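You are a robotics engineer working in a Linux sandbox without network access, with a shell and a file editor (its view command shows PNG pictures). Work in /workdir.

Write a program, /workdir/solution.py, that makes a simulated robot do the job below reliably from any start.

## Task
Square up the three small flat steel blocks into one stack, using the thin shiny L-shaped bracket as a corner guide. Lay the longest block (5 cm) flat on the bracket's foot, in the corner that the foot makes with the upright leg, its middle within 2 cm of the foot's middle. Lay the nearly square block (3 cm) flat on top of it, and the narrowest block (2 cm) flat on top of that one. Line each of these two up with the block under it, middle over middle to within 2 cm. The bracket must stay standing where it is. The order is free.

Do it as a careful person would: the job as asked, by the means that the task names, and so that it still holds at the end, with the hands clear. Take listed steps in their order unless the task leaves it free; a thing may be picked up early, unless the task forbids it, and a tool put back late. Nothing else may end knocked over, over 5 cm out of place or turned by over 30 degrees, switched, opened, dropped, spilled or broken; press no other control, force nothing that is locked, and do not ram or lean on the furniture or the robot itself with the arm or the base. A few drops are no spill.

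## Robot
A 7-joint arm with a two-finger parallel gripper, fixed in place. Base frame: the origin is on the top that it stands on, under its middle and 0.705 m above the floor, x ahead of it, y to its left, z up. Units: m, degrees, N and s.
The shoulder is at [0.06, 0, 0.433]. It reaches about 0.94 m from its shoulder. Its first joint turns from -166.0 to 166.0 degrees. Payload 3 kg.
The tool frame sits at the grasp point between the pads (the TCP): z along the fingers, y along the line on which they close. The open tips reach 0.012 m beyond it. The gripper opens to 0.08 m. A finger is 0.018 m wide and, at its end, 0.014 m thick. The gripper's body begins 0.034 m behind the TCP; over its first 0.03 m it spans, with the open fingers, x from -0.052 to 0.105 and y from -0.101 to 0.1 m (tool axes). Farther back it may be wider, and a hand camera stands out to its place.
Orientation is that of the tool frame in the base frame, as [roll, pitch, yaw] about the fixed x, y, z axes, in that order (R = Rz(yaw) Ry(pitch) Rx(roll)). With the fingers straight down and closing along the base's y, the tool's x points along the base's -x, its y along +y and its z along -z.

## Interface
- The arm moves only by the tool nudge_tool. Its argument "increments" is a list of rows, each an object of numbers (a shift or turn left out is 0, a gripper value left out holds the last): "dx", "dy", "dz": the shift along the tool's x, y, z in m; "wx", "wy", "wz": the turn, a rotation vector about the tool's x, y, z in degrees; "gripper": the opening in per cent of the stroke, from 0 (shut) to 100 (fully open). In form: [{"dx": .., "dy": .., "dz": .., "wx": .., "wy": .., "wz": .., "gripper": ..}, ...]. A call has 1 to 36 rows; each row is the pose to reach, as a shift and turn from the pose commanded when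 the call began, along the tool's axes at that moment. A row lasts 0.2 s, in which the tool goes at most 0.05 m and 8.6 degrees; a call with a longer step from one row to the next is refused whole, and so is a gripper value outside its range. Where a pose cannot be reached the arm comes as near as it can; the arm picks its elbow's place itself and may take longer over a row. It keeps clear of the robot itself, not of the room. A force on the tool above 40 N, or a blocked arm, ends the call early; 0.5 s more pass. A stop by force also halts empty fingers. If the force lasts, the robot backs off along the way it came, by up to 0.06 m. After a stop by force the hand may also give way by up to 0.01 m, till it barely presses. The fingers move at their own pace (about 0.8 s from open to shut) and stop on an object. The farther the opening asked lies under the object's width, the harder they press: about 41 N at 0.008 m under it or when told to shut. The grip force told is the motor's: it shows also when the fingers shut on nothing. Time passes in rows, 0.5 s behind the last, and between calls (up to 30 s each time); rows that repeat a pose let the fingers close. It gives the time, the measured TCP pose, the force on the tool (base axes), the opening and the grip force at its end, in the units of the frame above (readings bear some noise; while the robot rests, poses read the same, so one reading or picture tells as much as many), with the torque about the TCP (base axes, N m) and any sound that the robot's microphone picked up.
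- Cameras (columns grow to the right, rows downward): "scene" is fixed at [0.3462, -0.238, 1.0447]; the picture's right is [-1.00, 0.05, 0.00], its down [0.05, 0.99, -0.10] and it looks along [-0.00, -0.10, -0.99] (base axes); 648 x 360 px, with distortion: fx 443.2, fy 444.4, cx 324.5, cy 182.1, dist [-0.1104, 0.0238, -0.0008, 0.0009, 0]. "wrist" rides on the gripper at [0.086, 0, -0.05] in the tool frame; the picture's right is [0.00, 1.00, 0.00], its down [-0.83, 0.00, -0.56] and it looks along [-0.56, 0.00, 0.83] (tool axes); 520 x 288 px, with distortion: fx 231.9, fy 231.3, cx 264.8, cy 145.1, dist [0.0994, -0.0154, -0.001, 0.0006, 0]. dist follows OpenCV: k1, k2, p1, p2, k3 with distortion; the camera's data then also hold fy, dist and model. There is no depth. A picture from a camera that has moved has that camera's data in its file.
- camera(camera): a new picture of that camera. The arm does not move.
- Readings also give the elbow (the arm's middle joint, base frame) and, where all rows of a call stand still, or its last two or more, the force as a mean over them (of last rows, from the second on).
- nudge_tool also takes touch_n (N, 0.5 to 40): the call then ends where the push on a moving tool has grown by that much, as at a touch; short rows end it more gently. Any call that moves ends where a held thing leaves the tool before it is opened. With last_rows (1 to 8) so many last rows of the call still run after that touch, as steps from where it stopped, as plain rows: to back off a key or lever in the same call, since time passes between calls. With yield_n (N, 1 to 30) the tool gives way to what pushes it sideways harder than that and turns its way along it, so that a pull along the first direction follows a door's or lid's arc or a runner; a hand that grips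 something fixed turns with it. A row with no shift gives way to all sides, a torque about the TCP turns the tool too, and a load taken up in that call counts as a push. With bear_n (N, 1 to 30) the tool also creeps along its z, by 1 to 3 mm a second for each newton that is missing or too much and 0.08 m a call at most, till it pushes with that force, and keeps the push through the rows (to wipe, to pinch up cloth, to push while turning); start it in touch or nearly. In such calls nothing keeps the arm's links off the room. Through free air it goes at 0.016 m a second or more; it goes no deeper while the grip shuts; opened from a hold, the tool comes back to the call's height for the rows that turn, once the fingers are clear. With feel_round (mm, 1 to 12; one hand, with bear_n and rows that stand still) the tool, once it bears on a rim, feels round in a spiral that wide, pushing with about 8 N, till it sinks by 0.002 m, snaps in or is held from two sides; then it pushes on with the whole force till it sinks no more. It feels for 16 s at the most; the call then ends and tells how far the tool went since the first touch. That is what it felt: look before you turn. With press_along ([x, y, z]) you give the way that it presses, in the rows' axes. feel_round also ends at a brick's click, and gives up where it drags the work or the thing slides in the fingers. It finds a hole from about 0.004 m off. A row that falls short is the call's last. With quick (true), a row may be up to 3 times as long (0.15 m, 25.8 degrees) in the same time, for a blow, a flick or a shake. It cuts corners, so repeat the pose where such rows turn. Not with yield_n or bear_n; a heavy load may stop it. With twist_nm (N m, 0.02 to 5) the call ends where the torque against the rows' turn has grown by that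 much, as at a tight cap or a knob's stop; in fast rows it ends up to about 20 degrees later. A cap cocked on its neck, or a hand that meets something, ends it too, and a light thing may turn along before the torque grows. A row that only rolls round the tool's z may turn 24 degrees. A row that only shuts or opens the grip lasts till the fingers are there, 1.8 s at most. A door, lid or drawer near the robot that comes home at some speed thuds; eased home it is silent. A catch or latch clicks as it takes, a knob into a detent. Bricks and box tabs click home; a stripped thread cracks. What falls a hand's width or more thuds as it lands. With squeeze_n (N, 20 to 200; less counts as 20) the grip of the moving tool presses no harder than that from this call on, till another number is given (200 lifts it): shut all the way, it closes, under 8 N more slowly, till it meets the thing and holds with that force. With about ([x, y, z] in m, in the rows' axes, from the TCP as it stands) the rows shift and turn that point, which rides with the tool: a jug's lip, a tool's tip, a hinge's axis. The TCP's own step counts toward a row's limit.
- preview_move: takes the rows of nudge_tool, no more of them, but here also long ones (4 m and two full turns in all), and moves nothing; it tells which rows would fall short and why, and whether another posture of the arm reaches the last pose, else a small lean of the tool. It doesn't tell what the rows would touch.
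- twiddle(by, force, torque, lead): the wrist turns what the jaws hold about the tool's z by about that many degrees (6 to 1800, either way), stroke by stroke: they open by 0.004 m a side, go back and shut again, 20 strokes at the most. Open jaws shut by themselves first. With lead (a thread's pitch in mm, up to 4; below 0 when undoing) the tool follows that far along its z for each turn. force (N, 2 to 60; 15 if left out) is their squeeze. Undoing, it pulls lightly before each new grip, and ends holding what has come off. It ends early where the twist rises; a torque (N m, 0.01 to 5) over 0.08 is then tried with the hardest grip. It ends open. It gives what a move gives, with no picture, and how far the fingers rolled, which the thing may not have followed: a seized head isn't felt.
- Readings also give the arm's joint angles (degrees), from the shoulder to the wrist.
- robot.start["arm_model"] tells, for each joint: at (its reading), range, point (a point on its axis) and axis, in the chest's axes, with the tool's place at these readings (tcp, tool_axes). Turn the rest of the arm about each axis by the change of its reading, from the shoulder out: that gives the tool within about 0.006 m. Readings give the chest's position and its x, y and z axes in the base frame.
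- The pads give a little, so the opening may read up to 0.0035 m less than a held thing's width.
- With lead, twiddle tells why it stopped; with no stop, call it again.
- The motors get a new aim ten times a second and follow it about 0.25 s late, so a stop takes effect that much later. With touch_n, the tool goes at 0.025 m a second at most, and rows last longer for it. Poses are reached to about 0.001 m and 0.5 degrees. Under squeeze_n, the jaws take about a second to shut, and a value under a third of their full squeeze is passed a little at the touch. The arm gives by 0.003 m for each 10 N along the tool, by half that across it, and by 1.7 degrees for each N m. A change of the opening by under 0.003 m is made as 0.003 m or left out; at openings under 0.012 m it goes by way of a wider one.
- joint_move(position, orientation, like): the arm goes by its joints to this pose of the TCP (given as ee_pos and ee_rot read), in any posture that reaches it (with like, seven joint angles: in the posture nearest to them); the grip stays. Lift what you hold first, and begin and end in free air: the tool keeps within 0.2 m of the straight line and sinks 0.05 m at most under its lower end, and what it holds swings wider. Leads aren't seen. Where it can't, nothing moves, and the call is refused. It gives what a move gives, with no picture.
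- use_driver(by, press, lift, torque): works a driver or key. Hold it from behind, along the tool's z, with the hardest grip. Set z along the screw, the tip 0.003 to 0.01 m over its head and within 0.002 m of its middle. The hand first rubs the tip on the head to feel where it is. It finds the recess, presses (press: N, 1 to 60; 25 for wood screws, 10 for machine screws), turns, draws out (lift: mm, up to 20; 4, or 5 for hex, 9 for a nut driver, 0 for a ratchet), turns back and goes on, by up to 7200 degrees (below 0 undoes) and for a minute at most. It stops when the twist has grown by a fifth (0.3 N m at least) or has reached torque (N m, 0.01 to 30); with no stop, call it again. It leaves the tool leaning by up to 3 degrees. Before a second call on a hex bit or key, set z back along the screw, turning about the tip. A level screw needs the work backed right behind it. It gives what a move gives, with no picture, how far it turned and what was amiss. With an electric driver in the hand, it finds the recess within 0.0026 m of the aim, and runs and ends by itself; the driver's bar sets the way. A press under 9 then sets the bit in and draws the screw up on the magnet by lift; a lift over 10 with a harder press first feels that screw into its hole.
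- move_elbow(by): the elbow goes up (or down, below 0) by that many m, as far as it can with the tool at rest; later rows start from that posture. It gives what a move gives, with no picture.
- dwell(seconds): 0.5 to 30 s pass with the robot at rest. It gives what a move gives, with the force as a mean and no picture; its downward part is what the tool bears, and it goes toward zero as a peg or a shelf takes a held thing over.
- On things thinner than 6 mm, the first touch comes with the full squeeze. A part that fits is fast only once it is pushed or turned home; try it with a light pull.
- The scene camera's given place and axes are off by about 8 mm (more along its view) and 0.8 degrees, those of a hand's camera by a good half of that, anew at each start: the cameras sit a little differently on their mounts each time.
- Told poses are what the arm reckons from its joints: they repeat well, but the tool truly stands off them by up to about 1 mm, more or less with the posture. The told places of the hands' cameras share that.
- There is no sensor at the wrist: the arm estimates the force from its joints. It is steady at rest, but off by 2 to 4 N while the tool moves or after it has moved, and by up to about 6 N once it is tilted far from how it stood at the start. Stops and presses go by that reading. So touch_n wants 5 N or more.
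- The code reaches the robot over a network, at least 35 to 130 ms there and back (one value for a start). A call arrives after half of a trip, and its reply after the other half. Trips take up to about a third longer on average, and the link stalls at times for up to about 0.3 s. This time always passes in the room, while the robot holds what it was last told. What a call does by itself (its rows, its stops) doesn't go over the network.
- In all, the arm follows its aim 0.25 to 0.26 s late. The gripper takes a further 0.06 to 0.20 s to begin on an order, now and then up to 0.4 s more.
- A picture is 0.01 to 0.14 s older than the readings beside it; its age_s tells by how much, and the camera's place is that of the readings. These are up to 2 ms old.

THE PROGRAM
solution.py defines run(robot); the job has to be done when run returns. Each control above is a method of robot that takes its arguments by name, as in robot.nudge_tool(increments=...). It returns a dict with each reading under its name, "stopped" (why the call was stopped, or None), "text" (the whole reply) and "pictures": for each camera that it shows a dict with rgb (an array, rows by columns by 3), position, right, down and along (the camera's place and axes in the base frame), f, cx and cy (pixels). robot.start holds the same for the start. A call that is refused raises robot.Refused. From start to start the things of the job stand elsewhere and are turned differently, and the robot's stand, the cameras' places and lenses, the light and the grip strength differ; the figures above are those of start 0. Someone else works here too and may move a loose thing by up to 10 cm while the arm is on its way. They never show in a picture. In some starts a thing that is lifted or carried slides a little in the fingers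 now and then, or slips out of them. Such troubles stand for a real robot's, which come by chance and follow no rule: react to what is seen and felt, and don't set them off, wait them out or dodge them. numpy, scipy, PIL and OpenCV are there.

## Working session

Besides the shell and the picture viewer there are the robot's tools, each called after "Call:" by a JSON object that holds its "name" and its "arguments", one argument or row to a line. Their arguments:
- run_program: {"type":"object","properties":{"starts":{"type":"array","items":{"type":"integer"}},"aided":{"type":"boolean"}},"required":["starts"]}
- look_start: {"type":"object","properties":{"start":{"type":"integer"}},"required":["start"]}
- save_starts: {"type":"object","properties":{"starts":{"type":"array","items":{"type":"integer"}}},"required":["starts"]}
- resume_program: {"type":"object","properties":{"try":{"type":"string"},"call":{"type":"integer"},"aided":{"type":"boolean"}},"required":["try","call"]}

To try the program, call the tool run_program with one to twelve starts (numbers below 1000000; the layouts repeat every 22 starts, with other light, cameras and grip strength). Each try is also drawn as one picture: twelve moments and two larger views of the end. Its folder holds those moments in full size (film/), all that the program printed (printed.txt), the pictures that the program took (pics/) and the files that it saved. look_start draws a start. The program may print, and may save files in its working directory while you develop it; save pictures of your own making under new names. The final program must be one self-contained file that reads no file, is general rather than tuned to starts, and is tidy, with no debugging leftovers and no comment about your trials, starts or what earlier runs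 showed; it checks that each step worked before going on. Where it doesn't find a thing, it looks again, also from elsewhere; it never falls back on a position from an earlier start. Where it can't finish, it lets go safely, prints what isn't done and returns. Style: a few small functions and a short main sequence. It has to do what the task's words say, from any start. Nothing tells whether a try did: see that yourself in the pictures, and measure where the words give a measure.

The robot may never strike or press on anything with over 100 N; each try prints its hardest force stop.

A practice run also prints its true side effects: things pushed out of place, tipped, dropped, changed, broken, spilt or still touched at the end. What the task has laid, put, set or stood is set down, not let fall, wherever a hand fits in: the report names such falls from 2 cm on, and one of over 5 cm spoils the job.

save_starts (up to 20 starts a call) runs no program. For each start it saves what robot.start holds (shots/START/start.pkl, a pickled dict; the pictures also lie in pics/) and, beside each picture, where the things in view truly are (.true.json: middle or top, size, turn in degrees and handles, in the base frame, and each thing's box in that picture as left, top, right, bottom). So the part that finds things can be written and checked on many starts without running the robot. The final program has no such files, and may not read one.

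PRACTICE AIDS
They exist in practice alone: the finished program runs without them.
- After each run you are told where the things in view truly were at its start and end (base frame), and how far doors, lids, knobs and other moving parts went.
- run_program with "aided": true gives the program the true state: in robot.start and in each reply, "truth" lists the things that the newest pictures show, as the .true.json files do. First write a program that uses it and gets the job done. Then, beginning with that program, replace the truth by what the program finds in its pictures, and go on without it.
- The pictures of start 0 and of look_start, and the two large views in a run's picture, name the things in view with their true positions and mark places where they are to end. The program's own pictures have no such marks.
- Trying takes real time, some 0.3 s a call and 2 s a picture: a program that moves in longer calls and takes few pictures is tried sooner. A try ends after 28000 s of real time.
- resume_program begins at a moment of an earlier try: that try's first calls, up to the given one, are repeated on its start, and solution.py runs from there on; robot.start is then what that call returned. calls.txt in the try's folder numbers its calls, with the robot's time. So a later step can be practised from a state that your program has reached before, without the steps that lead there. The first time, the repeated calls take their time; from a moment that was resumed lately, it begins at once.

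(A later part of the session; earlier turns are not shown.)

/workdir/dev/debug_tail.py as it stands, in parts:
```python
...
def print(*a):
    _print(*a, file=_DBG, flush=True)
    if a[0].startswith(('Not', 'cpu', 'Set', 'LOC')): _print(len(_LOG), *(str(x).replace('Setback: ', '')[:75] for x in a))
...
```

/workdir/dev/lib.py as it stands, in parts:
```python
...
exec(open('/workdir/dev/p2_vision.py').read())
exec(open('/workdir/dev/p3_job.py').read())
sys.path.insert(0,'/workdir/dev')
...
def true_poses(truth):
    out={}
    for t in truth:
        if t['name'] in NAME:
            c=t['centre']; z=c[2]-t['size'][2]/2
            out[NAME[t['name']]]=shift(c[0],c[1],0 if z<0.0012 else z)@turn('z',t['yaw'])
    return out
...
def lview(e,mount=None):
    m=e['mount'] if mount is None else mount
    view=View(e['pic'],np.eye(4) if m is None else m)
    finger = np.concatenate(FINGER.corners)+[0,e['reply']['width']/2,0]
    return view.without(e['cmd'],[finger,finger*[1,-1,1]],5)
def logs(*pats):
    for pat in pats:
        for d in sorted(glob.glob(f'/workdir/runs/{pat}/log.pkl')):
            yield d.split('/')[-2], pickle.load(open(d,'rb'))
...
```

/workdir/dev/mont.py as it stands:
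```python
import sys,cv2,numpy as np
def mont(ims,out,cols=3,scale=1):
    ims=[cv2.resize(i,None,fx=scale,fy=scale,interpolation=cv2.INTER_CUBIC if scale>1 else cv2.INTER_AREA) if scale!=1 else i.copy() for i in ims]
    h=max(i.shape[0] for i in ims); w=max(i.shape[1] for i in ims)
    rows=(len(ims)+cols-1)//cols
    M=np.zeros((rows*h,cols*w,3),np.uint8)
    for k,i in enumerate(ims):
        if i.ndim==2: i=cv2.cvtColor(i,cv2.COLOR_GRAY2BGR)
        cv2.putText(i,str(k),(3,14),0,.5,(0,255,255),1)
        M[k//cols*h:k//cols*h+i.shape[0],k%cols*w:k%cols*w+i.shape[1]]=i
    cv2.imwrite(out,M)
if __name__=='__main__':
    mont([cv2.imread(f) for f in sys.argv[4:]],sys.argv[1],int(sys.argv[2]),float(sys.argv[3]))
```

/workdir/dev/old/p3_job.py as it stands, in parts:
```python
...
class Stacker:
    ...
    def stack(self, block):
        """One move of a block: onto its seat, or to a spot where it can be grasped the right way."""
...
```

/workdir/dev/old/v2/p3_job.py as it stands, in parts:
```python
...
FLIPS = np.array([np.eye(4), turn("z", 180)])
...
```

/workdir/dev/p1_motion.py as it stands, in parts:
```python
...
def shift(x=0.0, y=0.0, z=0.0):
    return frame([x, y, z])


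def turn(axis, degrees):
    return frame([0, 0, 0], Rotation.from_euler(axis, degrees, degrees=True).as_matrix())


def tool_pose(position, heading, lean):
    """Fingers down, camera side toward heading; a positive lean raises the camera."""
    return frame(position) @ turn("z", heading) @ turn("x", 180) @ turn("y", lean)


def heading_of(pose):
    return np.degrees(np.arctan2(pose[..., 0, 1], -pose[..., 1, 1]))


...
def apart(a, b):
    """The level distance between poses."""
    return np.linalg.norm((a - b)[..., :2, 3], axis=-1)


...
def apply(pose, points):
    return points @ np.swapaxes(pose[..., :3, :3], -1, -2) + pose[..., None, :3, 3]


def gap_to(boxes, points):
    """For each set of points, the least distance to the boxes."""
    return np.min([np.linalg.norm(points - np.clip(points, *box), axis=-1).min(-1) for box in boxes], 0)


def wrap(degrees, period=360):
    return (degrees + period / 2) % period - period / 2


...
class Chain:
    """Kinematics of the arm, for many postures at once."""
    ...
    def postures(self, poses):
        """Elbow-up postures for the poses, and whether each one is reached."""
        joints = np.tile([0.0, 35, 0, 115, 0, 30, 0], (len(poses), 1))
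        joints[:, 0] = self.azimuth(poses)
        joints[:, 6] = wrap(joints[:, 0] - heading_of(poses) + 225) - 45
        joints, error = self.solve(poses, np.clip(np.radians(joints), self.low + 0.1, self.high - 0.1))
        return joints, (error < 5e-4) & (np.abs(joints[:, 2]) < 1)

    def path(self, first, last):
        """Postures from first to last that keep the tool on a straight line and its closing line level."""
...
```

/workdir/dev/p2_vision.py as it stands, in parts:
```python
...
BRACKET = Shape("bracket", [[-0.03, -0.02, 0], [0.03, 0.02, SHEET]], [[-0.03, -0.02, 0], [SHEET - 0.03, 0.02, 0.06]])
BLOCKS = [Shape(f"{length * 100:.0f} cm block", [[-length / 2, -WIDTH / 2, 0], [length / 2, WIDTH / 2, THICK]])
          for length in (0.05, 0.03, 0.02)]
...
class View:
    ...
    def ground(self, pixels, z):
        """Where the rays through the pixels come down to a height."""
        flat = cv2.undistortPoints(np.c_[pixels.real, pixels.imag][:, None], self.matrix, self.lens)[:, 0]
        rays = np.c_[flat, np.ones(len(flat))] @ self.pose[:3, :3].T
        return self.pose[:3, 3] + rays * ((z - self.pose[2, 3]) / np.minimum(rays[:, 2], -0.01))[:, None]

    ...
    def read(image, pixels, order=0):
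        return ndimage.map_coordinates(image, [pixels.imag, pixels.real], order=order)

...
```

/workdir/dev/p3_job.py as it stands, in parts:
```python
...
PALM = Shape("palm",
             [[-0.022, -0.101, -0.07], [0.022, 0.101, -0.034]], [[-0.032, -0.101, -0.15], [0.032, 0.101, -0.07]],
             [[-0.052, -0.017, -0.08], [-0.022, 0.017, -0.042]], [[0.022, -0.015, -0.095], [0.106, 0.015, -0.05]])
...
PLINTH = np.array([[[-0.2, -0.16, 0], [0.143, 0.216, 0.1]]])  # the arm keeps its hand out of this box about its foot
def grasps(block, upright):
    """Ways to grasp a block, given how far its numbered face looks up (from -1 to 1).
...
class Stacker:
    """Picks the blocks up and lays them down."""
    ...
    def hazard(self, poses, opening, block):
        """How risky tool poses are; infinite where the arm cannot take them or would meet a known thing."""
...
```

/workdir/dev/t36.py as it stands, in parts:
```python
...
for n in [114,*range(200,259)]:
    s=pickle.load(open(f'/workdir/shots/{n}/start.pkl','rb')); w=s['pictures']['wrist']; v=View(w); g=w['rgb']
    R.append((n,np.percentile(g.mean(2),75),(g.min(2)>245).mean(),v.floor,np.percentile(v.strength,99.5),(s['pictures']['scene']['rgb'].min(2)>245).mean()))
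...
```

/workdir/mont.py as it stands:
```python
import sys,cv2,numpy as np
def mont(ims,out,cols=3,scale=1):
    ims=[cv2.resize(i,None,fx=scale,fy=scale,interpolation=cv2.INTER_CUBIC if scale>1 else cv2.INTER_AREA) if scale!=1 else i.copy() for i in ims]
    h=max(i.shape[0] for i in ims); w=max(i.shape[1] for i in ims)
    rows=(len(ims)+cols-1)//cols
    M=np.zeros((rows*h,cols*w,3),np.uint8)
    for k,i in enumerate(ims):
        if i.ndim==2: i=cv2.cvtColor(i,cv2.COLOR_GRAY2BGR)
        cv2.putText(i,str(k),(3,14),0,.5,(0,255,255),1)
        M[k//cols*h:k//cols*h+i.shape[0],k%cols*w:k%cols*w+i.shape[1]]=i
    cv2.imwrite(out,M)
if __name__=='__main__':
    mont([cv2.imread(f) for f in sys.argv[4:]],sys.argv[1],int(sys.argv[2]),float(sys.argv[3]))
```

```bash
cd /workdir/runs/027_start324; cat calls.txt | awk '{printf "%s:%s:%s ", $1,$2,substr($4,1,3)}' | fold -w 200 | head -14; ls pics | tr '\n' ' ' | sed 's/[0-9]*_[a-z]*.json//g' | head -c 1500
```

```text
1:0.8:nud 2:1.0:cam 3:4.1:joi 4:4.2:cam 5:6.7:joi 6:7.7:joi 7:7.8:cam 8:9.9:joi 9:11.1:joi 10:11.3:cam 11:13.4:joi 12:15.2:joi 13:17.4:joi 14:17.5:cam 15:19.4:joi 16:19.5:cam 17:22.3:joi 18:24.0:joi 1
9:24.1:cam 20:27.2:joi 21:27.3:cam 22:34.5:joi 23:34.6:cam 24:37.6:joi 25:37.7:cam 26:40.6:joi 27:43.1:joi 28:44.3:joi 29:44.5:cam 30:46.8:nud 31:49.8:joi 32:50.9:joi 33:51.0:cam 34:52.1:nud 35:56.1:n
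ud 36:56.2:cam 37:57.3:nud 38:59.2:nud 39:61.2:nud 40:62.4:nud 41:64.4:nud 42:66.3:joi 43:68.0:joi 44:69.6:joi 45:70.6:joi 46:70.8:cam 47:72.1:nud 48:77.1:nud 49:78.5:nud 50:80.6:nud 51:81.6:nud 52:83
.7:nud 53:84.9:nud 54:86.6:joi 55:88.2:joi 56:90.1:joi 57:92.7:joi 58:92.8:cam 59:100.0:joi 60:100.1:cam 61:103.2:joi 62:103.3:cam 63:106.4:joi 64:106.5:cam 65:109.3:joi 66:109.4:cam 67:111.4:nud 68:1
12.9:joi 69:113.0:cam 70:114.1:nud 71:118.1:nud 72:118.2:cam 73:119.3:nud 74:121.0:nud 75:122.4:nud 76:123.8:joi 77:124.0:cam 78:126.0:nud 79:128.1:joi 80:128.2:cam 81:129.3:nud 82:133.4:nud 83:134.4:
nud 84:136.0:nud 85:137.0:nud 86:139.1:joi 87:142.3:joi 88:142.5:cam 89:149.6:joi 90:149.7:cam 91:152.8:joi 92:152.9:cam 93:156.1:joi 94:156.2:cam 95:159.0:joi 96:160.2:joi 97:160.3:cam 98:162.3:nud 9
9:167.4:joi 100:167.5:cam 101:168.6:nud 102:172.6:nud 103:172.7:cam 104:173.8:nud 105:174.8:nud 106:175.9:nud 107:177.5:nud 108:178.5:nud 109:181.0:joi 110:183.7:joi 111:184.6:nud 112:189.6:joi 113:18
9.7:cam 114:191.8:joi 115:193.8:joi 116:198.2:joi 117:198.3:cam 118:201.4:joi 119:201.6:cam 120:204.7:joi 121:204.8:cam 122:207.7:joi 123:208.7:joi 124:208.8:cam 125:211.1:nud 126:213.1:joi 127:213.2:
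cam 128:214.3:nud 129:218.2:nud 130:219.2:nud 131:220.8:nud 132:221.8:nud 133:224.7:joi 134:226.6:joi 135:228.9:joi 136:229.0:cam 137:231.2:joi 138:233.2:joi 139:237.7:joi 140:237.8:cam 141:240.9:joi 
142:241.0:cam 143:244.2:joi 144:244.3:cam 145:247.1:joi 146:248.2:joi 147:248.3:cam 148:250.3:nud 149:252.6:joi 150:252.8:cam 151:253.8:nud 152:257.5:nud 153:258.7:nud 154:260.3:nud 155:261.6:nud 156:
264.7:joi 157:266.5:joi 158:268.9:joi 159:269.0:cam 160:271.3:joi 161:273.4:joi 162:277.7:joi 163:277.8:cam 164:280.9:joi 165:281.0:cam 166:284.1:joi 167:284.3:cam 168:287.2:joi 169:288.3:joi 170:288.
4:cam 171:290.7:nud 172:292.8:joi 173:292.9:cam 174:294.0:nud 175:298.1:nud 176:299.2:nud 177:300.8:nud 178:301.8:nud 179:304.6:joi 180:307.0:joi 181:307.1:cam 182:309.4:joi 183:311.3:joi 184:315.8:jo
i 185:316.0:cam 186:319.0:joi 187:319.2:cam 188:322.3:joi 189:322.4:cam 190:325.2:joi 191:326.4:joi 192:326.5:cam 193:328.5:nud 194:333.6:joi 195:333.8:cam 196:334.9:nud 197:338.9:nud 198:339.0:cam 19
9:340.1:nud 200:341.0:nud 201:342.1:nud 202:343.7:nud 203:344.7:nud 204:347.3:joi 205:348.3:nud 206:349.9:joi 207:351.6:joi 208:351.8:cam 209:353.7:joi 210:353.8:cam 211:357.3:joi 212:357.5:cam 213:36
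 000_scene.png  000_wrist.png  002_scene.png  004_wrist.png  008_wrist.png  011_wrist.png  016_wrist.png  019_wrist.png  022_wrist.png  025_wrist.png  028_wrist.png  030_wrist.png  035_wrist.png  040_wrist.png  044_wrist.png  057_wrist.png  072_wrist.png  075_wrist.png  077_wrist.png  080_wrist.png  082_wrist.png  086_wrist.png  089_wrist.png  095_wrist.png  099_wrist.png  109_wrist.png  111_wrist.png  114_wrist.png  116_wrist.png  119_wrist.png  123_wrist.png  127_wrist.png  139_wrist.png  144_wrist.png  146_wrist.png  149_wrist.png  152_wrist.png  155_wrist.png  165_wrist.png  170_wrist.png  172_wrist.png  175_wrist.png  178_wrist.png  181_wrist.png  191_wrist.png  196_wrist.png  198_wrist.png  200_wrist.png  204_wrist.png  207_wrist.png  216_wrist.png  220_wrist.png  222_wrist.png  225_wrist.png  228_wrist.png  231_wrist.png  234_wrist.png  246_wrist.png  248_wrist.png  250_wrist.png  253_wrist.png  256_wrist.png  259_wrist.png  269_wrist.png  271_wrist.png  273_wrist.png  275_wrist.png  278_wrist.png  282_wrist.png  292_wrist.png  295_wrist.png  297_wrist.png  299_wrist.png  302_wrist.png  305_wrist.png  314_wrist.png  316_wrist.png  318_wrist.png  320_wrist.png  323_wrist.png  328_wrist.png  331_wrist.png  339_wrist.png  341_wrist.png  344_wrist.png  346_wrist.png  349_wrist.png  352_wrist.png  362_wrist.png  364_wrist.png  366_wrist.png  368_wrist.png  371_wrist.png  374_wrist.png  385_wrist.png  387_wrist.png  389_wrist.png  391_wrist.png  394_wrist.png  397_wrist.png 
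```

```bash
cd /workdir/runs/027_start324/pics; python3 ../../../dev/mont.py /tmp/m.png 3 1 089_wrist.png 095_wrist.png 099_wrist.png 119_wrist.png 123_wrist.png 127_wrist.png 155_wrist.png 181_wrist.png 207_wrist.png; python3 - <<'E'
import json,glob,numpy as np
for f in sorted(glob.glob('*wrist.json')):
    j=json.load(open(f)); p=np.array(j['position']); a=np.array(j['along']); r=np.array(j['right']); d=np.array(j['down'])
    z=0.83*a-0.56*d; x=-0.56*a-0.83*d; tcp=p-0.086*x+0.05*z
    if int(f[:3])>80 and np.hypot(tcp[0]-.211,tcp[1]+.084)<0.025: print(f[:3],tcp.round(3),'head',round(np.degrees(np.arctan2(r[0],-r[1]))),'lean',round(np.degrees(np.arcsin(x[2]))))
E
```

```text
099 [ 0.195 -0.083  0.126] head -162 lean 40
123 [ 0.219 -0.083  0.126] head -12 lean -30
127 [ 0.22  -0.083  0.047] head -13 lean -30
155 [ 0.206 -0.084  0.125] head 168 lean 40
181 [ 0.206 -0.083  0.126] head -162 lean 40
207 [ 0.219 -0.083  0.125] head -177 lean 30
231 [ 0.22  -0.082  0.126] head -12 lean -30
234 [ 0.22  -0.083  0.047] head -12 lean -30
259 [ 0.196 -0.083  0.125] head -161 lean 40
282 [ 0.206 -0.083  0.125] head 167 lean 40
305 [ 0.22  -0.082  0.126] head -12 lean -30
328 [ 0.22  -0.082  0.125] head -176 lean 30
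331 [ 0.219 -0.083  0.046] head -178 lean 30
352 [ 0.196 -0.083  0.125] head -162 lean 40
374 [ 0.206 -0.082  0.126] head 168 lean 40
397 [ 0.196 -0.083  0.125] head -162 lean 40
420 [ 0.22  -0.082  0.126] head -177 lean 30
441 [ 0.219 -0.082  0.126] head -12 lean -30
445 [ 0.22  -0.083  0.047] head -11 lean -30
```

View /tmp/m.png

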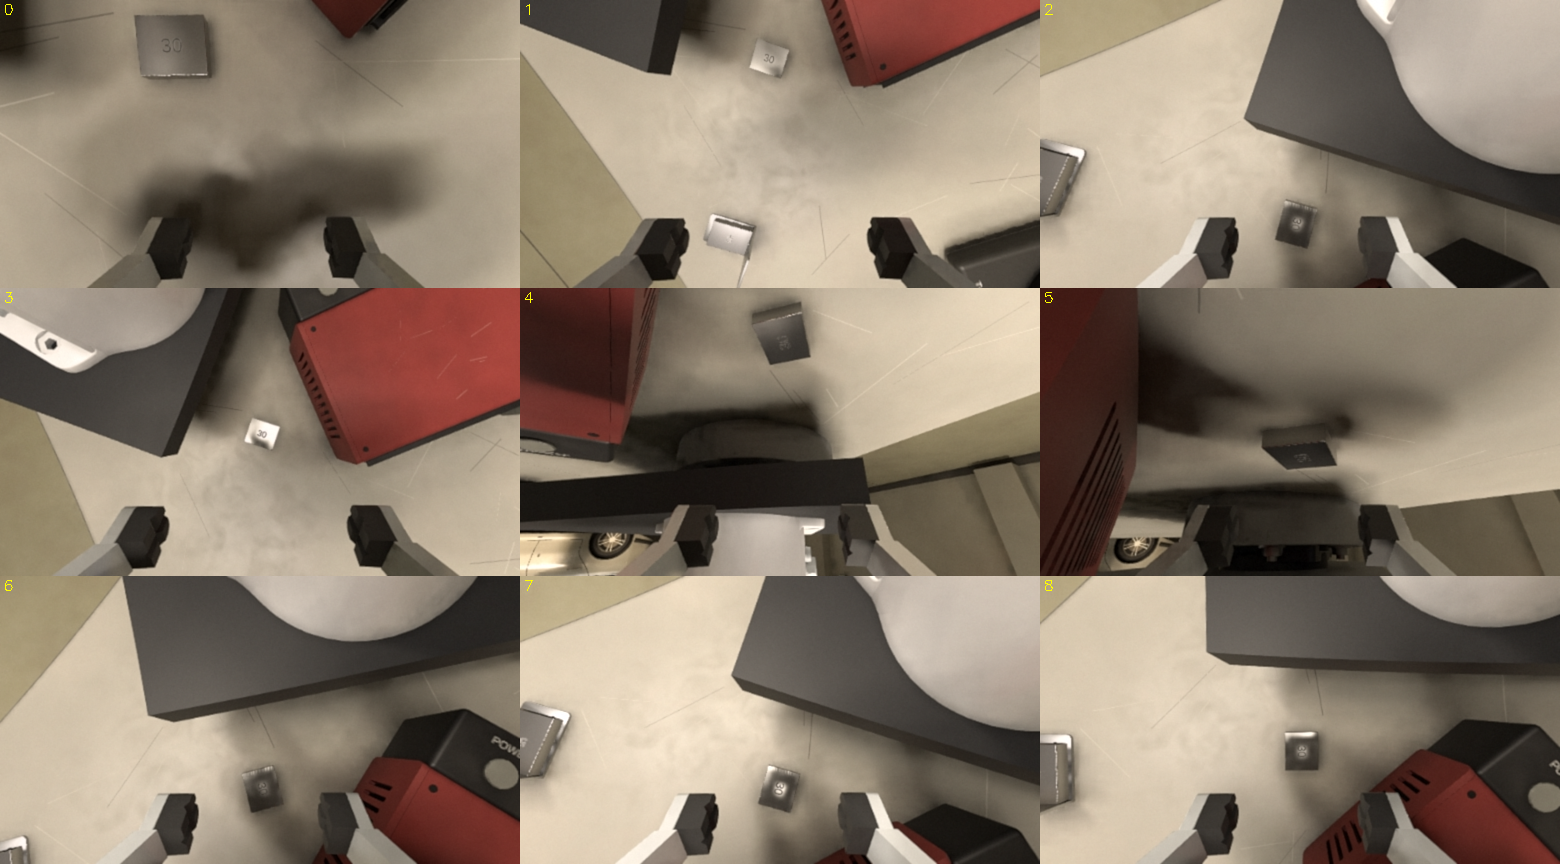

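```bash
cd /workdir; ls shots | tr '\n' ' ' | head -c 400; echo; python3 - <<'E'
import json,glob
seen={}
for f in glob.glob('shots/*/pics/*.true.json'):
    j=json.load(open(f)); j=j if isinstance(j,list) else j.get('things',j)
    for t in j:
        if t['name'] not in seen: seen[t['name']]=1; print(t['name'],t.get('centre'),t.get('size'),t.get('yaw'))
E
```

```text
0 1 10 11 114 12 13 14 15 16 17 18 19 2 20 200 201 202 203 204 205 206 207 208 209 21 210 211 212 213 214 215 216 217 218 219 22 220 221 222 223 224 225 226 227 228 229 23 230 231 232 233 234 235 236 237 238 239 24 240 241 242 243 244 245 246 247 248 249 25 250 251 252 253 254 255 256 257 258 26 27 28 29 3 30 31 32 33 34 35 36 37 38 39 4 5 6 7 8 9 
50 mm gauge block [0.768, -0.023, 0.005] [0.05, 0.035, 0.009] -96.0
angle bracket [0.616, 0.006, 0.03] [0.06, 0.04, 0.06] 18.0
30 mm gauge block [0.607, 0.073, 0.005] [0.03, 0.035, 0.009] -27.0
20 mm gauge block [0.32, -0.066, 0.005] [0.02, 0.035, 0.009] 0.0
turntable switch [0.786, 0.208, 0.039] None None
lens shutter [0.376, 0.307, 0.037] None None
scanner power key [0.211, 0.198, 0.07] None None
scanning turntable [0.72, 0.315, 0.015] [0.22, 0.25, 0.03] 0.0
turntable plate [0.72, 0.33, 0.037] None None
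red scanner panel [0.251, 0.32, 0.05] [0.241, 0.32, 0.1] 0.0
scanner scan key [0.211, 0.238, 0.07] None None
battery latch [0.206, 0.405, 0.106] None None
battery pack [0.206, 0.425, 0.084] [0.038, 0.084, 0.03] 0.0
bright steel bracket [0.55, 0.56, 0.02] [0.112, 0.07, 0.04] 0.0
matting spray trigger [0.53, 0.699, 0.18] None None
primed door hinge half [0.91, 0.22, 0.029] [0.08, 0.069, 0.057] 20.0
calibration block [0.42, 0.67, 0.045] [0.068, 0.068, 0.09] 8.0
matting spray [0.53, 0.73, 0.112] [0.099, 0.052, 0.225] 90.0
battery charger [0.17, 0.65, 0.02] [0.1, 0.13, 0.039] 0.0
lab beaker [0.863, -0.127, 0.048] [0.075, 0.071, 0.095] -45.0
cast bearing flange [0.834, -0.325, 0.025] [0.08, 0.08, 0.05] -45.0
```

```bash
cd /workdir/dev; mkdir -p old/v3b; cp p1_motion.py p2_vision.py p3_job.py old/v3b/; cat > t40.py <<'E'
exec(open('/workdir/dev/lib.py').read())
def brink(views, table):
    ends = np.concatenate([view.ground(view.lines[(np.abs(view.lines @ [1, -1]) > 30)].ravel(), 0) @ [1, 1j, 0] for view in views]).reshape(-1, 2)
    ends = ends[np.abs(ends[:,None,0] - table @ [1,1j]).min(1) < 0.5]
    length = np.abs(ends @ [1, -1])
    normals = 1j * (ends @ [1, -1]) / length
    normals = normals * np.sign(((table.mean(0) @ [1, 1j] - ends[:, 0]) / normals).real)
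    on_line = np.abs(((ends - ends[:, :1, None]) / normals[:, None, None]).real).max(2) < 0.008
    inside = ((table @ [1, 1j] - ends[:, :1]) / normals[:, None]).real.min(1) > 0
    score = (on_line @ np.minimum(length,0.3)) * inside
    best = score.argmax()
    other = score[(np.abs(normals-normals[best])>0.2)|(np.abs(((ends[:,0]-ends[best,0])/normals[best]).real)>0.04)]
    return ends[best, 0], normals[best], score[best], other.max()
for name,L in logs('007*','014*','020*','025*'):
    k=next((i for i,e in enumerate(L) if 'pick' in e.get('who',[]) ),None)
    if k is None or 'cmd' not in L[0]: continue
    m=L[k]['mount']
    views=[lview(e,m) for e in L[:k]]
    table=np.array([np.zeros(2)]+[p[:2,3] for p in L[k]['places'].values()])
    p,n,s,o=brink(views,table)
    print(name,k,'normal %.1f'%np.degrees(np.angle(n)),'origin margin %.3f'%((0-p)/n).real,'score %.2f other %.2f'%(s,o), ((table@[1,1j]-p)/n).real[1:].round(3)*100)
E
python3 t40.py
```

```text
014_start30 7 normal 135.1 origin margin 0.138 score 2.27 other 2.15 [22.4 17.  13.7  9.6]
014_start31 11 normal 90.1 origin margin 0.138 score 4.73 other 1.59 [16.6 11.  13.5  2.4]
014_start32 8 normal 90.1 origin margin 0.139 score 1.91 other 1.77 [23.7  5.  14.2 14.1]
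014_start33 9 normal 90.1 origin margin 0.139 score 3.07 other 0.83 [ 8.7  7.8 23.3 21.8]
014_start35 8 normal 90.3 origin margin 0.143 score 3.12 other 1.25 [18.7 21.9 24.7 22.1]
014_start36 8 normal 89.7 origin margin 0.136 score 4.36 other 0.94 [ 5.9 18.3  4.6  2.8]
014_start37 8 normal 90.3 origin margin 0.139 score 1.82 other 1.19 [11.8 16.4 22.8 19. ]
014_start38 11 normal 45.2 origin margin 0.139 score 3.16 other 1.49 [ 8.9  3.  20.1  3.7]
014_start39 8 normal 90.3 origin margin 0.139 score 3.40 other 1.02 [19.6 16.2  3.6 15.7]
014_start40 15 normal 89.7 origin margin 0.135 score 6.95 other 1.28 [ 9.6 15.7  2.8  3.2]
014_start41 8 normal 90.1 origin margin 0.136 score 2.67 other 1.46 [22.7  2.8 17.4  5.9]
014_start42 8 normal 44.7 origin margin 0.137 score 4.29 other 1.04 [ 6.7 12.1 21.6  9.6]
020_start57 8 normal 89.9 origin margin 0.140 score 3.02 other 1.45 [18.8 21.8 24.5 22.4]
020_start58 7 normal 90.0 origin margin 0.140 score 3.72 other 1.05 [ 5.8  4.7 18.2  3. ]
020_start59 7 normal 89.9 origin margin 0.137 score 1.47 other 1.45 [16.1 11.8 22.8 19.3]
020_start60 9 normal 45.0 origin margin 0.140 score 3.26 other 1.40 [ 9.1  3.2 20.1  4.1]
020_start61 9 normal 89.8 origin margin 0.132 score 3.28 other 1.46 [19.2 16.   3.6 15.8]
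020_start62 8 normal 89.7 origin margin 0.132 score 4.59 other 0.80 [ 9.4 15.4  2.   2.9]
020_start63 8 normal 90.3 origin margin 0.142 score 2.47 other 1.44 [18.4  3.4 22.9  6.2]
020_start64 10 normal 44.9 origin margin 0.139 score 4.62 other 1.09 [12.2 21.6  6.7  9.5]
020_start65 8 normal 90.0 origin margin 0.139 score 2.65 other 1.14 [ 7.4 14.4 21.3 11.5]
020_start66 8 normal 45.1 origin margin 0.137 score 2.99 other 1.14 [19.3  4.7 19.8 23.3]
025_start114 7 normal 90.1 origin margin 0.136 score 3.21 other 1.08 [ 7.3 11.3  9.   2.5]
025_start204 8 normal 89.8 origin margin 0.132 score 2.97 other 0.61 [14.4  1.1  4.  13.7]
025_start228 7 normal 135.2 origin margin 0.137 score 2.21 other 1.53 [22.3 17.  13.4  9.2]
025_start240 16 normal 44.9 origin margin 0.137 score 4.99 other 2.32 [12.1 21.5  7.   9.5]
025_start242 8 normal 45.3 origin margin 0.139 score 2.27 other 1.05 [20.   4.5 19.4 23.4]
025_start245 8 normal 90.1 origin margin 0.141 score 3.60 other 0.58 [ 6.1 15.6  7.7 19.3]
```

```bash
cd /workdir/dev; cat > t41.py <<'E'
exec(open('/workdir/dev/lib.py').read())
st=pickle.load(open('/workdir/shots/16/start.pkl','rb')); ch=Chain(st)
T=turn('z',-45)
SC=np.array([[[0.135,0.16,0],[0.272,0.48,0.1]],[[0.09,0.17,0],[0.135,0.3,0.072]]])
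def surf(b):
    g=np.stack(np.meshgrid(*[np.linspace(lo,hi,max(2,int((hi-lo)/0.008))) for lo,hi in b.T]),-1).reshape(-1,3)
    return g[(np.isclose(g,b[0])|np.isclose(g,b[1])).any(1)]
pts=np.concatenate([surf(b) for b in PALM.boxes])
res=[]
for h,lean,roll in itertools.product(range(-180,180,6),range(-50,81,10),(0,-10,10,-20,20)):
    P=tool_pose([0.211,-0.084,0.014+0.015*abs(np.sin(np.radians(roll)))],h,lean)@turn('x',roll)
    w=apply(P,pts)
    g=min(gap_to(SC,apply(np.linalg.inv(T),w)),gap_to(PLINTH,w),w[:,2].min())
    if g>0: res.append((g,h,lean,roll,ch.postures(P[None])[1][0]))
for r in sorted(res,reverse=True)[:25]: print(r)
print(len(res))
E
python3 t41.py
```

```text
(np.float64(0.002726273981606381), 0, 10, 20, np.False_)
1
```

```bash
cd /workdir/dev; cat > t42.py <<'E'
exec(open('/workdir/dev/lib.py').read())
from collections import Counter
REF={'turntable switch':(0.786,0.208),'lens shutter':(0.376,0.307),'scanner power key':(0.211,0.198),'scanning turntable':(0.72,0.315)}
LAY={}
for f in glob.glob('/workdir/shots/*/pics/*.true.json'):
    n=int(f.split('/')[3])%22
    j=json.load(open(f)); j=j if isinstance(j,list) else j.get('things',j)
    for t in j: LAY.setdefault(n,{})[t['name']]=t
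OUT={}
for n in range(22):
    L=LAY[n]; best=None
    for a in (0,45,-45,30,-30,90,-90):
        for dx in np.arange(-0.3,0.31,0.05):
            T=turn('z',a)@shift(dx,0)
            e=[np.linalg.norm((T@[*REF[k],0,1])[:2]-L[k]['centre'][:2]) for k in REF if k in L]
            if e and (best is None or max(e)<best[0]): best=(max(e),a,dx,T)
    P=true_poses(L.values())
    if best is None: print(n,'no ref'); continue
    print(n,'err %.3f rot %d dx %.2f'%best[:3],{s.name[:2]:(np.linalg.inv(best[3])@p)[:2,3].round(3).tolist() for s,p in P.items()})
    OUT[n]=(best[3],{s.name:p for s,p in P.items()})
pickle.dump(OUT,open('layouts.pkl','wb'))
E
python3 t42.py; grep -h -B12 -A14 "block is not where it was" ../runs/0{14,15,19,20,25}*/debug.txt | grep -E "PLAN" | cut -c1-62 | head -40
```

```text
0 err 0.001 rot -45 dx -0.10 {'5 ': [0.965, 0.096], 'br': [0.828, 0.057], '3 ': [0.533, 0.064], '2 ': [0.447, -0.087]}
1 err 0.000 rot 0 dx -0.00 {'5 ': [0.807, 0.007], 'br': [0.735, -0.007], '3 ': [0.617, 0.078], '2 ': [0.467, -0.062]}
2 err 0.000 rot 0 dx 0.10 {'5 ': [0.723, -0.013], 'br': [0.43, -0.078], '3 ': [0.215, 0.074], '2 ': [0.614, -0.048]}
3 err 0.000 rot 0 dx -0.00 {'5 ': [0.594, 0.054], 'br': [0.662, -0.062], '3 ': [0.283, -0.079], '2 ': [0.325, 0.015]}
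4 err 0.000 rot 0 dx -0.00 {'5 ': [0.59, -0.111], 'br': [0.768, -0.022], '3 ': [0.617, -0.046], '2 ': [0.335, -0.063]}
5 err 0.000 rot 0 dx 0.05 {'5 ': [0.727, -0.116], 'br': [0.721, 0.111], '3 ': [0.605, 0.109], '2 ': [0.365, -0.057]}
6 err 0.000 rot 0 dx 0.05 {'5 ': [0.77, 0.002], 'br': [0.516, 0.009], '3 ': [0.6, -0.122], '2 ': [0.354, -0.093]}
7 err 0.000 rot 0 dx -0.00 {'5 ': [0.776, -0.069], 'br': [0.656, 0.117], '3 ': [0.296, 0.01], '2 ': [0.417, -0.096]}
8 err 0.001 rot 45 dx -0.00 {'5 ': [0.824, -0.041], 'br': [0.723, 0.001], '3 ': [0.325, 0.087], '2 ': [0.323, 0.033]}
9 err 0.000 rot 0 dx -0.00 {'5 ': [0.828, -0.114], 'br': [0.621, -0.002], '3 ': [0.284, 0.032], '2 ': [0.553, -0.027]}
10 err 0.000 rot 0 dx -0.00 {'5 ': [0.879, 0.004], 'br': [0.735, 0.101], '3 ': [0.609, -0.084], '2 ': [0.511, 0.002]}
11 err 0.000 rot 0 dx -0.00 {'5 ': [0.758, 0.08], 'br': [0.405, -0.051], '3 ': [0.29, -0.06], '2 ': [0.361, 0.092]}
12 err 0.000 rot 0 dx 0.05 {'5 ': [0.657, -0.02], 'br': [0.547, 0.112], '3 ': [0.407, -0.067], '2 ': [0.581, -0.044]}
13 err 0.000 rot 0 dx 0.20 {'5 ': [0.679, 0.083], 'br': [0.569, 0.047], '3 ': [0.221, 0.105], '2 ': [0.372, 0.078]}
14 err 0.000 rot 0 dx -0.00 {'5 ': [0.624, -0.112], 'br': [0.708, -0.094], '3 ': [0.619, 0.041], '2 ': [0.378, -0.081]}
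15 err 0.000 rot 0 dx -0.00 {'5 ': [0.892, 0.056], 'br': [0.497, 0.091], '3 ': [0.633, -0.019], '2 ': [0.703, 0.026]}
16 err 0.001 rot -45 dx -0.10 {'5 ': [0.952, -0.1], 'br': [0.48, -0.049], '3 ': [0.403, 0.062], '2 ': [0.617, -0.108]}
17 err 0.000 rot 0 dx -0.00 {'5 ': [0.886, 0.023], 'br': [0.502, 0.025], '3 ': [0.317, 0.058], '2 ': [0.7, -0.099]}
18 err 0.000 rot 0 dx -0.00 {'5 ': [0.882, -0.108], 'br': [0.615, -0.042], '3 ': [0.296, -0.108], '2 ': [0.679, 0.018]}
19 err 0.000 rot 0 dx -0.00 {'5 ': [0.72, -0.077], 'br': [0.813, 0.091], '3 ': [0.282, 0.041], '2 ': [0.355, -0.106]}
20 err 0.000 rot -45 dx -0.00 {'5 ': [0.755, -0.045], 'br': [0.532, -0.018], '3 ': [0.243, -0.073], '2 ': [0.515, 0.076]}
21 err 0.000 rot 0 dx -0.00 {'5 ': [0.768, -0.023], 'br': [0.616, 0.006], '3 ': [0.607, 0.073], '2 ': [0.32, -0.066]}
PLAN 5 cm block from [0.8802 0.0041 0.0000] yaw -69.0 to [0.73
PLAN 3 cm block from [0.2919 -0.0590 0.0000] yaw -132.6 to [0.
PLAN 3 cm block from [0.3358 0.0097 0.0000] yaw -145.3 to [0.4
PLAN 5 cm block from [0.8781 0.0826 0.0000] yaw -148.7 to [0.7
PLAN 5 cm block from [0.8482 0.0190 0.0000] yaw 30.4 to [0.680
PLAN 5 cm block from [0.5308 -0.6716 0.0000] yaw 168.7 to [0.2
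PLAN 2 cm block from [0.7149 0.0520 0.0000] yaw -26.7 to [0.81
PLAN 2 cm block from [0.7188 0.0509 0.0000] yaw 162.5 to [0.81
PLAN 3 cm block from [0.1200 -0.2244 0.0000] yaw 4.2 to [0.240
PLAN 3 cm block from [0.1583 -0.2633 0.0000] yaw -176.4 to [0.
PLAN 5 cm block from [0.8923 0.0551 0.0000] yaw -40.4 to [0.49
PLAN 5 cm block from [0.8261 0.0651 0.0000] yaw -43.1 to [0.49
PLAN 5 cm block from [0.7192 -0.0759 0.0000] yaw -64.4 to [0.8
PLAN 5 cm block from [0.8181 -0.0930 0.0000] yaw -66.8 to [0.8
PLAN 5 cm block from [0.6237 -0.1110 0.0000] yaw -18.8 to [0.7
PLAN 5 cm block from [0.6097 -0.0613 0.0000] yaw 154.9 to [0.7
PLAN 3 cm block from [0.3593 0.0404 0.0000] yaw 62.0 to [0.501
PLAN 3 cm block from [0.4407 0.1013 0.0000] yaw -119.7 to [0.3
PLAN 5 cm block from [0.6808 -0.5433 0.0000] yaw -12.8 to [0.5
PLAN 5 cm block from [0.6430 -0.5823 0.0000] yaw -14.9 to [0.5
PLAN 3 cm block from [0.3462 -0.0682 0.0000] yaw 143.5 to [0.6
PLAN 3 cm block from [0.4070 -0.1008 0.0000] yaw 131.4 to [0.6
```

```bash
cd /workdir/dev; cat > t43.py <<'E'
exec(open('/workdir/dev/lib.py').read().replace("exec(open('/workdir/dev/p3_job.py').read())","exec(open('/workdir/dev/p3_job.py').read().replace('(0, -15, 15)','(0, -15, 15, -30, 30)'))"))
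from types import SimpleNamespace as NS
OUT=pickle.load(open('layouts.pkl','rb')); S={s.name:s for s in [BRACKET,*BLOCKS]}
OB=np.array([[[0.235,0.16,0],[0.372,0.48,0.1]],[[0.19,0.17,0],[0.235,0.3,0.072]],[[0.61,0.19,0],[0.83,0.44,0.045]],[[0.86,0.175,0],[0.96,0.265,0.057]]])
def surf(b):
    g=np.stack(np.meshgrid(*[np.linspace(lo,hi,max(2,int((hi-lo)/0.02))) for lo,hi in b.T]),-1).reshape(-1,3)
    return g[(np.isclose(g,b[0])|np.isclose(g,b[1])).any(1)]
pts=np.concatenate([surf(b) for b in PALM.boxes])
rng=np.random.default_rng(int(sys.argv[1])); C=Counter()
W={b:grasps(b,1.0) for b in BLOCKS}
for n,(T,P) in OUT.items():
    st=pickle.load(open(f'/workdir/shots/{n}/start.pkl','rb'))
    arm=NS(chain=Chain(st),reluctance=lambda p:0); P={S[k]:v for k,v in P.items()}
    for b in BLOCKS:
      for rep in range(6):
        while True:
            a=rng.uniform(0,2*np.pi); d=rng.uniform(0.05,0.1); p=shift(d*np.cos(a),d*np.sin(a))@P[b]@turn('z',rng.uniform(-10,10))
            q=(np.linalg.inv(T)@p)[:3,3]
            if q[1]>-0.115 and gap_to(OB,q[None])>0.04 and gap_to(PLINTH,p[None,:3,3])>0.04 and all(apart(p,o)>0.06 for s,o in P.items() if s is not b): break
        bench=NS(places={s:o for s,o in P.items()},views=[]); sk=Stacker(arm,bench); w=W[b]
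        poses=(p@FLIPS)[:,None]@w.entry
        g=gap_to(OB,apply(np.linalg.inv(T)@poses,pts))
        skew=np.abs(wrap(heading_of(w.entry)-heading_of(w.hold)))
        res='none'
        for lab,sel in (('ok',(skew<1)&(w.cost<2.5)),('ok',skew<16),('skew30',skew<31)):
            m=(g>0.003)&sel
            if m.any() and np.isfinite(sk.hazard(poses[m],np.broadcast_to(w.span+0.024,m.shape)[m],b)).any(): res=lab;break
        C[res]+=1
        if res!='ok': print(n,b.name,res,'base',p[:2,3].round(3),'r %.3f'%np.hypot(*p[:2,3]),'table',q[:2].round(3),flush=True)
print(C)
E
(timeout 550 python3 t43.py 1 > /tmp/a.txt &  timeout 550 python3 t43.py 2 > /tmp/b.txt; wait); cat /tmp/a.txt /tmp/b.txt
```

```text
0 5 cm block none base [ 0.74 -0.56] r 0.933 table [1.02 0.12]
0 5 cm block none base [ 0.71 -0.61] r 0.936 table [1.03 0.08]
0 5 cm block none base [ 0.77 -0.53] r 0.931 table [1.02 0.17]
0 5 cm block skew30 base [ 0.64 -0.47] r 0.789 table [0.88 0.12]
10 5 cm block none base [ 0.96 -0.04] r 0.963 table [ 0.96 -0.04]
10 5 cm block none base [0.96 0.03] r 0.965 table [0.96 0.03]
11 2 cm block none base [0.28 0.1 ] r 0.302 table [0.28 0.1 ]
11 2 cm block none base [0.28 0.11] r 0.300 table [0.28 0.11]
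13 5 cm block none base [0.93 0.13] r 0.935 table [0.72 0.13]
13 5 cm block none base [0.96 0.06] r 0.961 table [0.76 0.06]
13 5 cm block none base [0.94 0.08] r 0.944 table [0.74 0.08]
13 5 cm block none base [0.92 0.12] r 0.932 table [0.72 0.12]
15 5 cm block none base [0.95 0.06] r 0.957 table [0.95 0.06]
15 5 cm block none base [0.95 0.07] r 0.950 table [0.95 0.07]
15 5 cm block none base [0.92 0.1 ] r 0.927 table [0.92 0.1 ]
16 5 cm block skew30 base [ 0.59 -0.67] r 0.897 table [ 0.99 -0.06]
16 5 cm block none base [ 0.57 -0.71] r 0.917 table [ 1.01 -0.1 ]
16 5 cm block none base [ 0.61 -0.73] r 0.950 table [ 1.05 -0.08]
17 5 cm block none base [0.94 0.1 ] r 0.945 table [0.94 0.1 ]
17 5 cm block none base [ 0.93 -0.01] r 0.928 table [ 0.93 -0.01]
17 3 cm block none base [0.24 0.11] r 0.267 table [0.24 0.11]
19 3 cm block none base [0.26 0.1 ] r 0.272 table [0.26 0.1 ]
Counter({'ok': 374, 'none': 20, 'skew30': 2})
0 5 cm block skew30 base [ 0.64 -0.46] r 0.786 table [0.88 0.13]
3 2 cm block skew30 base [0.29 0.11] r 0.313 table [0.29 0.11]
8 3 cm block none base [0.12 0.28] r 0.304 table [0.28 0.12]
8 3 cm block none base [0.12 0.26] r 0.287 table [0.27 0.1 ]
10 5 cm block none base [ 0.95 -0.05] r 0.957 table [ 0.95 -0.05]
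10 5 cm block none base [0.91 0.09] r 0.915 table [0.91 0.09]
13 5 cm block none base [0.94 0.05] r 0.938 table [0.74 0.05]
13 5 cm block none base [0.94 0.14] r 0.950 table [0.74 0.14]
13 5 cm block none base [0.94 0.07] r 0.942 table [0.74 0.07]
15 5 cm block none base [0.98 0.05] r 0.984 table [0.98 0.05]
15 5 cm block none base [0.95 0.07] r 0.957 table [0.95 0.07]
16 5 cm block none base [ 0.58 -0.7 ] r 0.911 table [ 1.01 -0.09]
16 5 cm block none base [ 0.59 -0.73] r 0.938 table [ 1.03 -0.1 ]
16 5 cm block none base [ 0.62 -0.69] r 0.926 table [ 1.02 -0.04]
16 5 cm block none base [ 0.6 -0.7] r 0.926 table [ 1.02 -0.07]
17 5 cm block none base [0.98 0.04] r 0.982 table [0.98 0.04]
18 5 cm block none base [ 0.94 -0.04] r 0.939 table [ 0.94 -0.04]
18 5 cm block none base [ 0.94 -0.11] r 0.944 table [ 0.94 -0.11]
19 3 cm block skew30 base [0.2  0.08] r 0.214 table [0.2  0.08]
19 3 cm block none base [0.24 0.11] r 0.267 table [0.24 0.11]
Counter({'ok': 376, 'none': 17, 'skew30': 3})
```

```bash
cd /workdir/dev; cat > t44.py <<'E'
exec(open('/workdir/dev/lib.py').read())
import os
OUT=pickle.load(open('layouts.pkl','rb'))
if not os.path.exists('/tmp/edge.pkl'):
    D=[]
    for name,L in logs('01[4-9]*','02*'):
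        k=next((i for i,e in enumerate(L) if 'pick' in e.get('who',[]) ),None)
        if k is None or 'cmd' not in L[0] or L[k]['mount'] is None: continue
        views=[lview(e,L[k]['mount']) for e in L[:k]]
        table=np.array([np.zeros(2)]+[p[:2,3] for p in L[k]['places'].values()])
        rows=[]
        for i,v in enumerate(views):
            l=v.lines[np.abs(v.lines@[1,-1])>20]; e=(v.ground(l.ravel(),0)@[1,1j,0]).reshape(-1,2)
            rows+= [(a,b,i,abs(p[0]-p[1]),kn) for (a,b),p,kn in zip(e,l,v.read(v.known,l.mean(1)))]
        D.append((name,table,np.array(rows)))
    pickle.dump(D,open('/tmp/edge.pkl','wb'))
D=pickle.load(open('/tmp/edge.pkl','rb'))
def test(minpx,tol,mode,verbose=False):
    ratios=[]
    for name,table,rows in D:
        T=OUT[int(name.split('start')[1])%22][0]; n0=T[0,1]+1j*T[1,1]
        rows=rows[rows[:,3].real>minpx]; ends=rows[:,:2]; spots=table@[1,1j]
        length=np.abs(ends@[1,-1]); normals=1j*(ends@[1,-1])/length
        normals=normals*np.sign(((spots.mean()-ends[:,0])/normals).real)
        on=np.abs(((ends-ends[:,:1,None])/normals[:,None,None]).real).max(2)<tol
        inside=((spots-ends[:,:1])/normals[:,None]).real.min(1)>-0.01
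        w={'len':np.minimum(length,0.3),'px':rows[:,3].real,'sq':np.minimum(length,0.3)**2,'px2':rows[:,3].real**2,'mix':rows[:,3].real*np.minimum(length,0.3)}[mode]
        score=(on@w)*inside
        near=spots[1:][np.argmin((spots[1:]/n0).real)]
        good=(np.abs(normals-n0)<0.1)&(np.abs(((near-ends[:,0])/normals).real-(near/n0).real-0.139)<0.02)
        r=score[good].max(initial=0)/score[~good].max(); ratios.append(r)
        if verbose and r<1.6:
            b=np.argmax(score*~good); print(name,'%.2f'%r,'nearest margin %.2f'%((near/n0).real+.139),'rival ang %.0f'%np.degrees(np.angle(normals[b]/n0)),'at',np.round(ends[b]/n0*1j,2))
    return np.sort(ratios)[:8]
print(len(D))
for mode in ('len','px','sq','px2','mix'):
    for tol in (0.005,0.008,0.015): print(mode,tol,test(30,tol,mode))
test(30,0.008,'px',True)
E
python3 t44.py
```

```text
48
len 0.005 [1.06 1.25 1.29 1.4  1.42 1.42 1.7  1.7 ]
len 0.008 [0.78 0.89 0.98 1.02 1.06 1.08 1.1  1.34]
len 0.015 [0.65 0.66 0.74 0.83 0.89 1.   1.   1.13]
px 0.005 [1.16 1.17 1.2  1.3  1.52 1.54 1.56 1.62]
px 0.008 [0.78 0.88 0.94 1.07 1.08 1.1  1.11 1.2 ]
px 0.015 [0.61 0.62 0.7  0.77 0.95 0.96 0.96 1.05]
sq 0.005 [1.43 1.45 1.67 1.67 1.72 1.84 1.87 2.  ]
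sq 0.008 [0.94 1.21 1.28 1.32 1.35 1.37 1.39 1.53]
sq 0.015 [0.81 0.95 0.97 0.97 1.   1.41 1.48 1.67]
px2 0.005 [1.19 1.28 1.54 1.64 1.7  1.88 2.22 2.31]
px2 0.008 [0.85 0.9  0.9  0.92 1.51 1.56 1.77 1.84]
px2 0.015 [0.7  0.71 0.75 0.79 1.37 1.48 1.57 1.57]
mix 0.005 [1.44 1.5  1.67 1.75 1.85 1.98 2.21 2.28]
mix 0.008 [1.02 1.06 1.16 1.16 1.43 1.5  1.7  1.72]
mix 0.015 [0.81 0.81 0.89 0.94 1.31 1.51 1.62 1.67]
014_start30 1.08 nearest margin 0.10 rival ang 179 at [0.61+0.2j 0.78+0.2j]
014_start32 0.94 nearest margin 0.05 rival ang -180 at [0.87+0.19j 0.66+0.19j]
014_start37 1.40 nearest margin 0.12 rival ang 180 at [0.37+0.2j 0.34+0.2j]
015_start30 1.11 nearest margin 0.10 rival ang 179 at [0.61+0.2j 0.78+0.2j]
015_start32 0.88 nearest margin 0.05 rival ang 180 at [0.71+0.2j 0.76+0.2j]
015_start37 1.36 nearest margin 0.12 rival ang 179 at [0.74+0.19j 0.62+0.19j]
016_start56 1.35 nearest margin 0.07 rival ang -180 at [0.67+0.2j 0.76+0.2j]
018_start49 1.10 nearest margin 0.02 rival ang -179 at [0.91+0.19j 0.66+0.19j]
019_start52 1.07 nearest margin 0.10 rival ang -180 at [0.3+0.2j 0.4+0.2j]
019_start54 0.78 nearest margin 0.05 rival ang -180 at [0.74+0.2j 0.76+0.2j]
020_start59 1.20 nearest margin 0.12 rival ang -180 at [0.61+0.2j 0.75+0.2j]
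025_start228 1.42 nearest margin 0.10 rival ang -180 at [0.62+0.2j 0.8 +0.2j]
026_start206 1.35 nearest margin 0.10 rival ang -180 at [0.63+0.2j 0.8 +0.2j]
026_start254 1.42 nearest margin 0.07 rival ang -179 at [0.73+0.2j 0.81+0.2j]
```

```bash
cd /workdir/dev; sed -i '/^for mode in/,$d' t44.py; cat >> t44.py <<'E'
for mode in ('len','sq','mix'):
    for tol in (0.002,0.003,0.004,0.005): print(mode,tol,test(30,tol,mode),test(60,tol,mode)[:3])
test(30,0.004,'sq',True)
E
python3 t44.py
```

```text
48
len 0.002 [0.72 0.9  1.05 1.08 1.08 1.09 1.12 1.21] [0.67 0.83 1.05]
len 0.003 [0.92 1.06 1.17 1.22 1.29 1.35 1.44 1.46] [0.85 1.12 1.14]
len 0.004 [1.06 1.07 1.15 1.17 1.37 1.42 1.44 1.5 ] [0.99 1.23 1.26]
len 0.005 [1.06 1.25 1.29 1.4  1.42 1.42 1.7  1.7 ] [1.19 1.2  1.35]
sq 0.002 [0.88 0.9  1.37 1.43 1.51 1.52 1.6  1.6 ] [0.87 0.9  1.37]
sq 0.003 [1.07 1.56 1.6  1.75 1.75 1.8  1.8  2.01] [1.05 1.57 1.59]
sq 0.004 [1.2  1.35 1.61 1.75 1.8  1.84 1.96 2.  ] [1.18 1.55 1.65]
sq 0.005 [1.43 1.45 1.67 1.67 1.72 1.84 1.87 2.  ] [1.4  1.62 1.63]
mix 0.002 [0.9  1.28 1.31 1.56 1.62 1.64 1.93 1.95] [0.88 1.31 1.31]
mix 0.003 [1.08 1.39 1.53 1.6  1.71 1.78 1.88 2.  ] [1.06 1.42 1.57]
mix 0.004 [1.2  1.5  1.63 1.77 1.88 1.91 2.   2.08] [1.19 1.49 1.68]
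mix 0.005 [1.44 1.5  1.67 1.75 1.85 1.98 2.21 2.28] [1.42 1.49 1.68]
019_start54 1.20 nearest margin 0.05 rival ang 180 at [0.82+0.19j 0.62+0.19j]
020_start59 1.35 nearest margin 0.12 rival ang -179 at [0.88+0.2j  0.62+0.19j]
```

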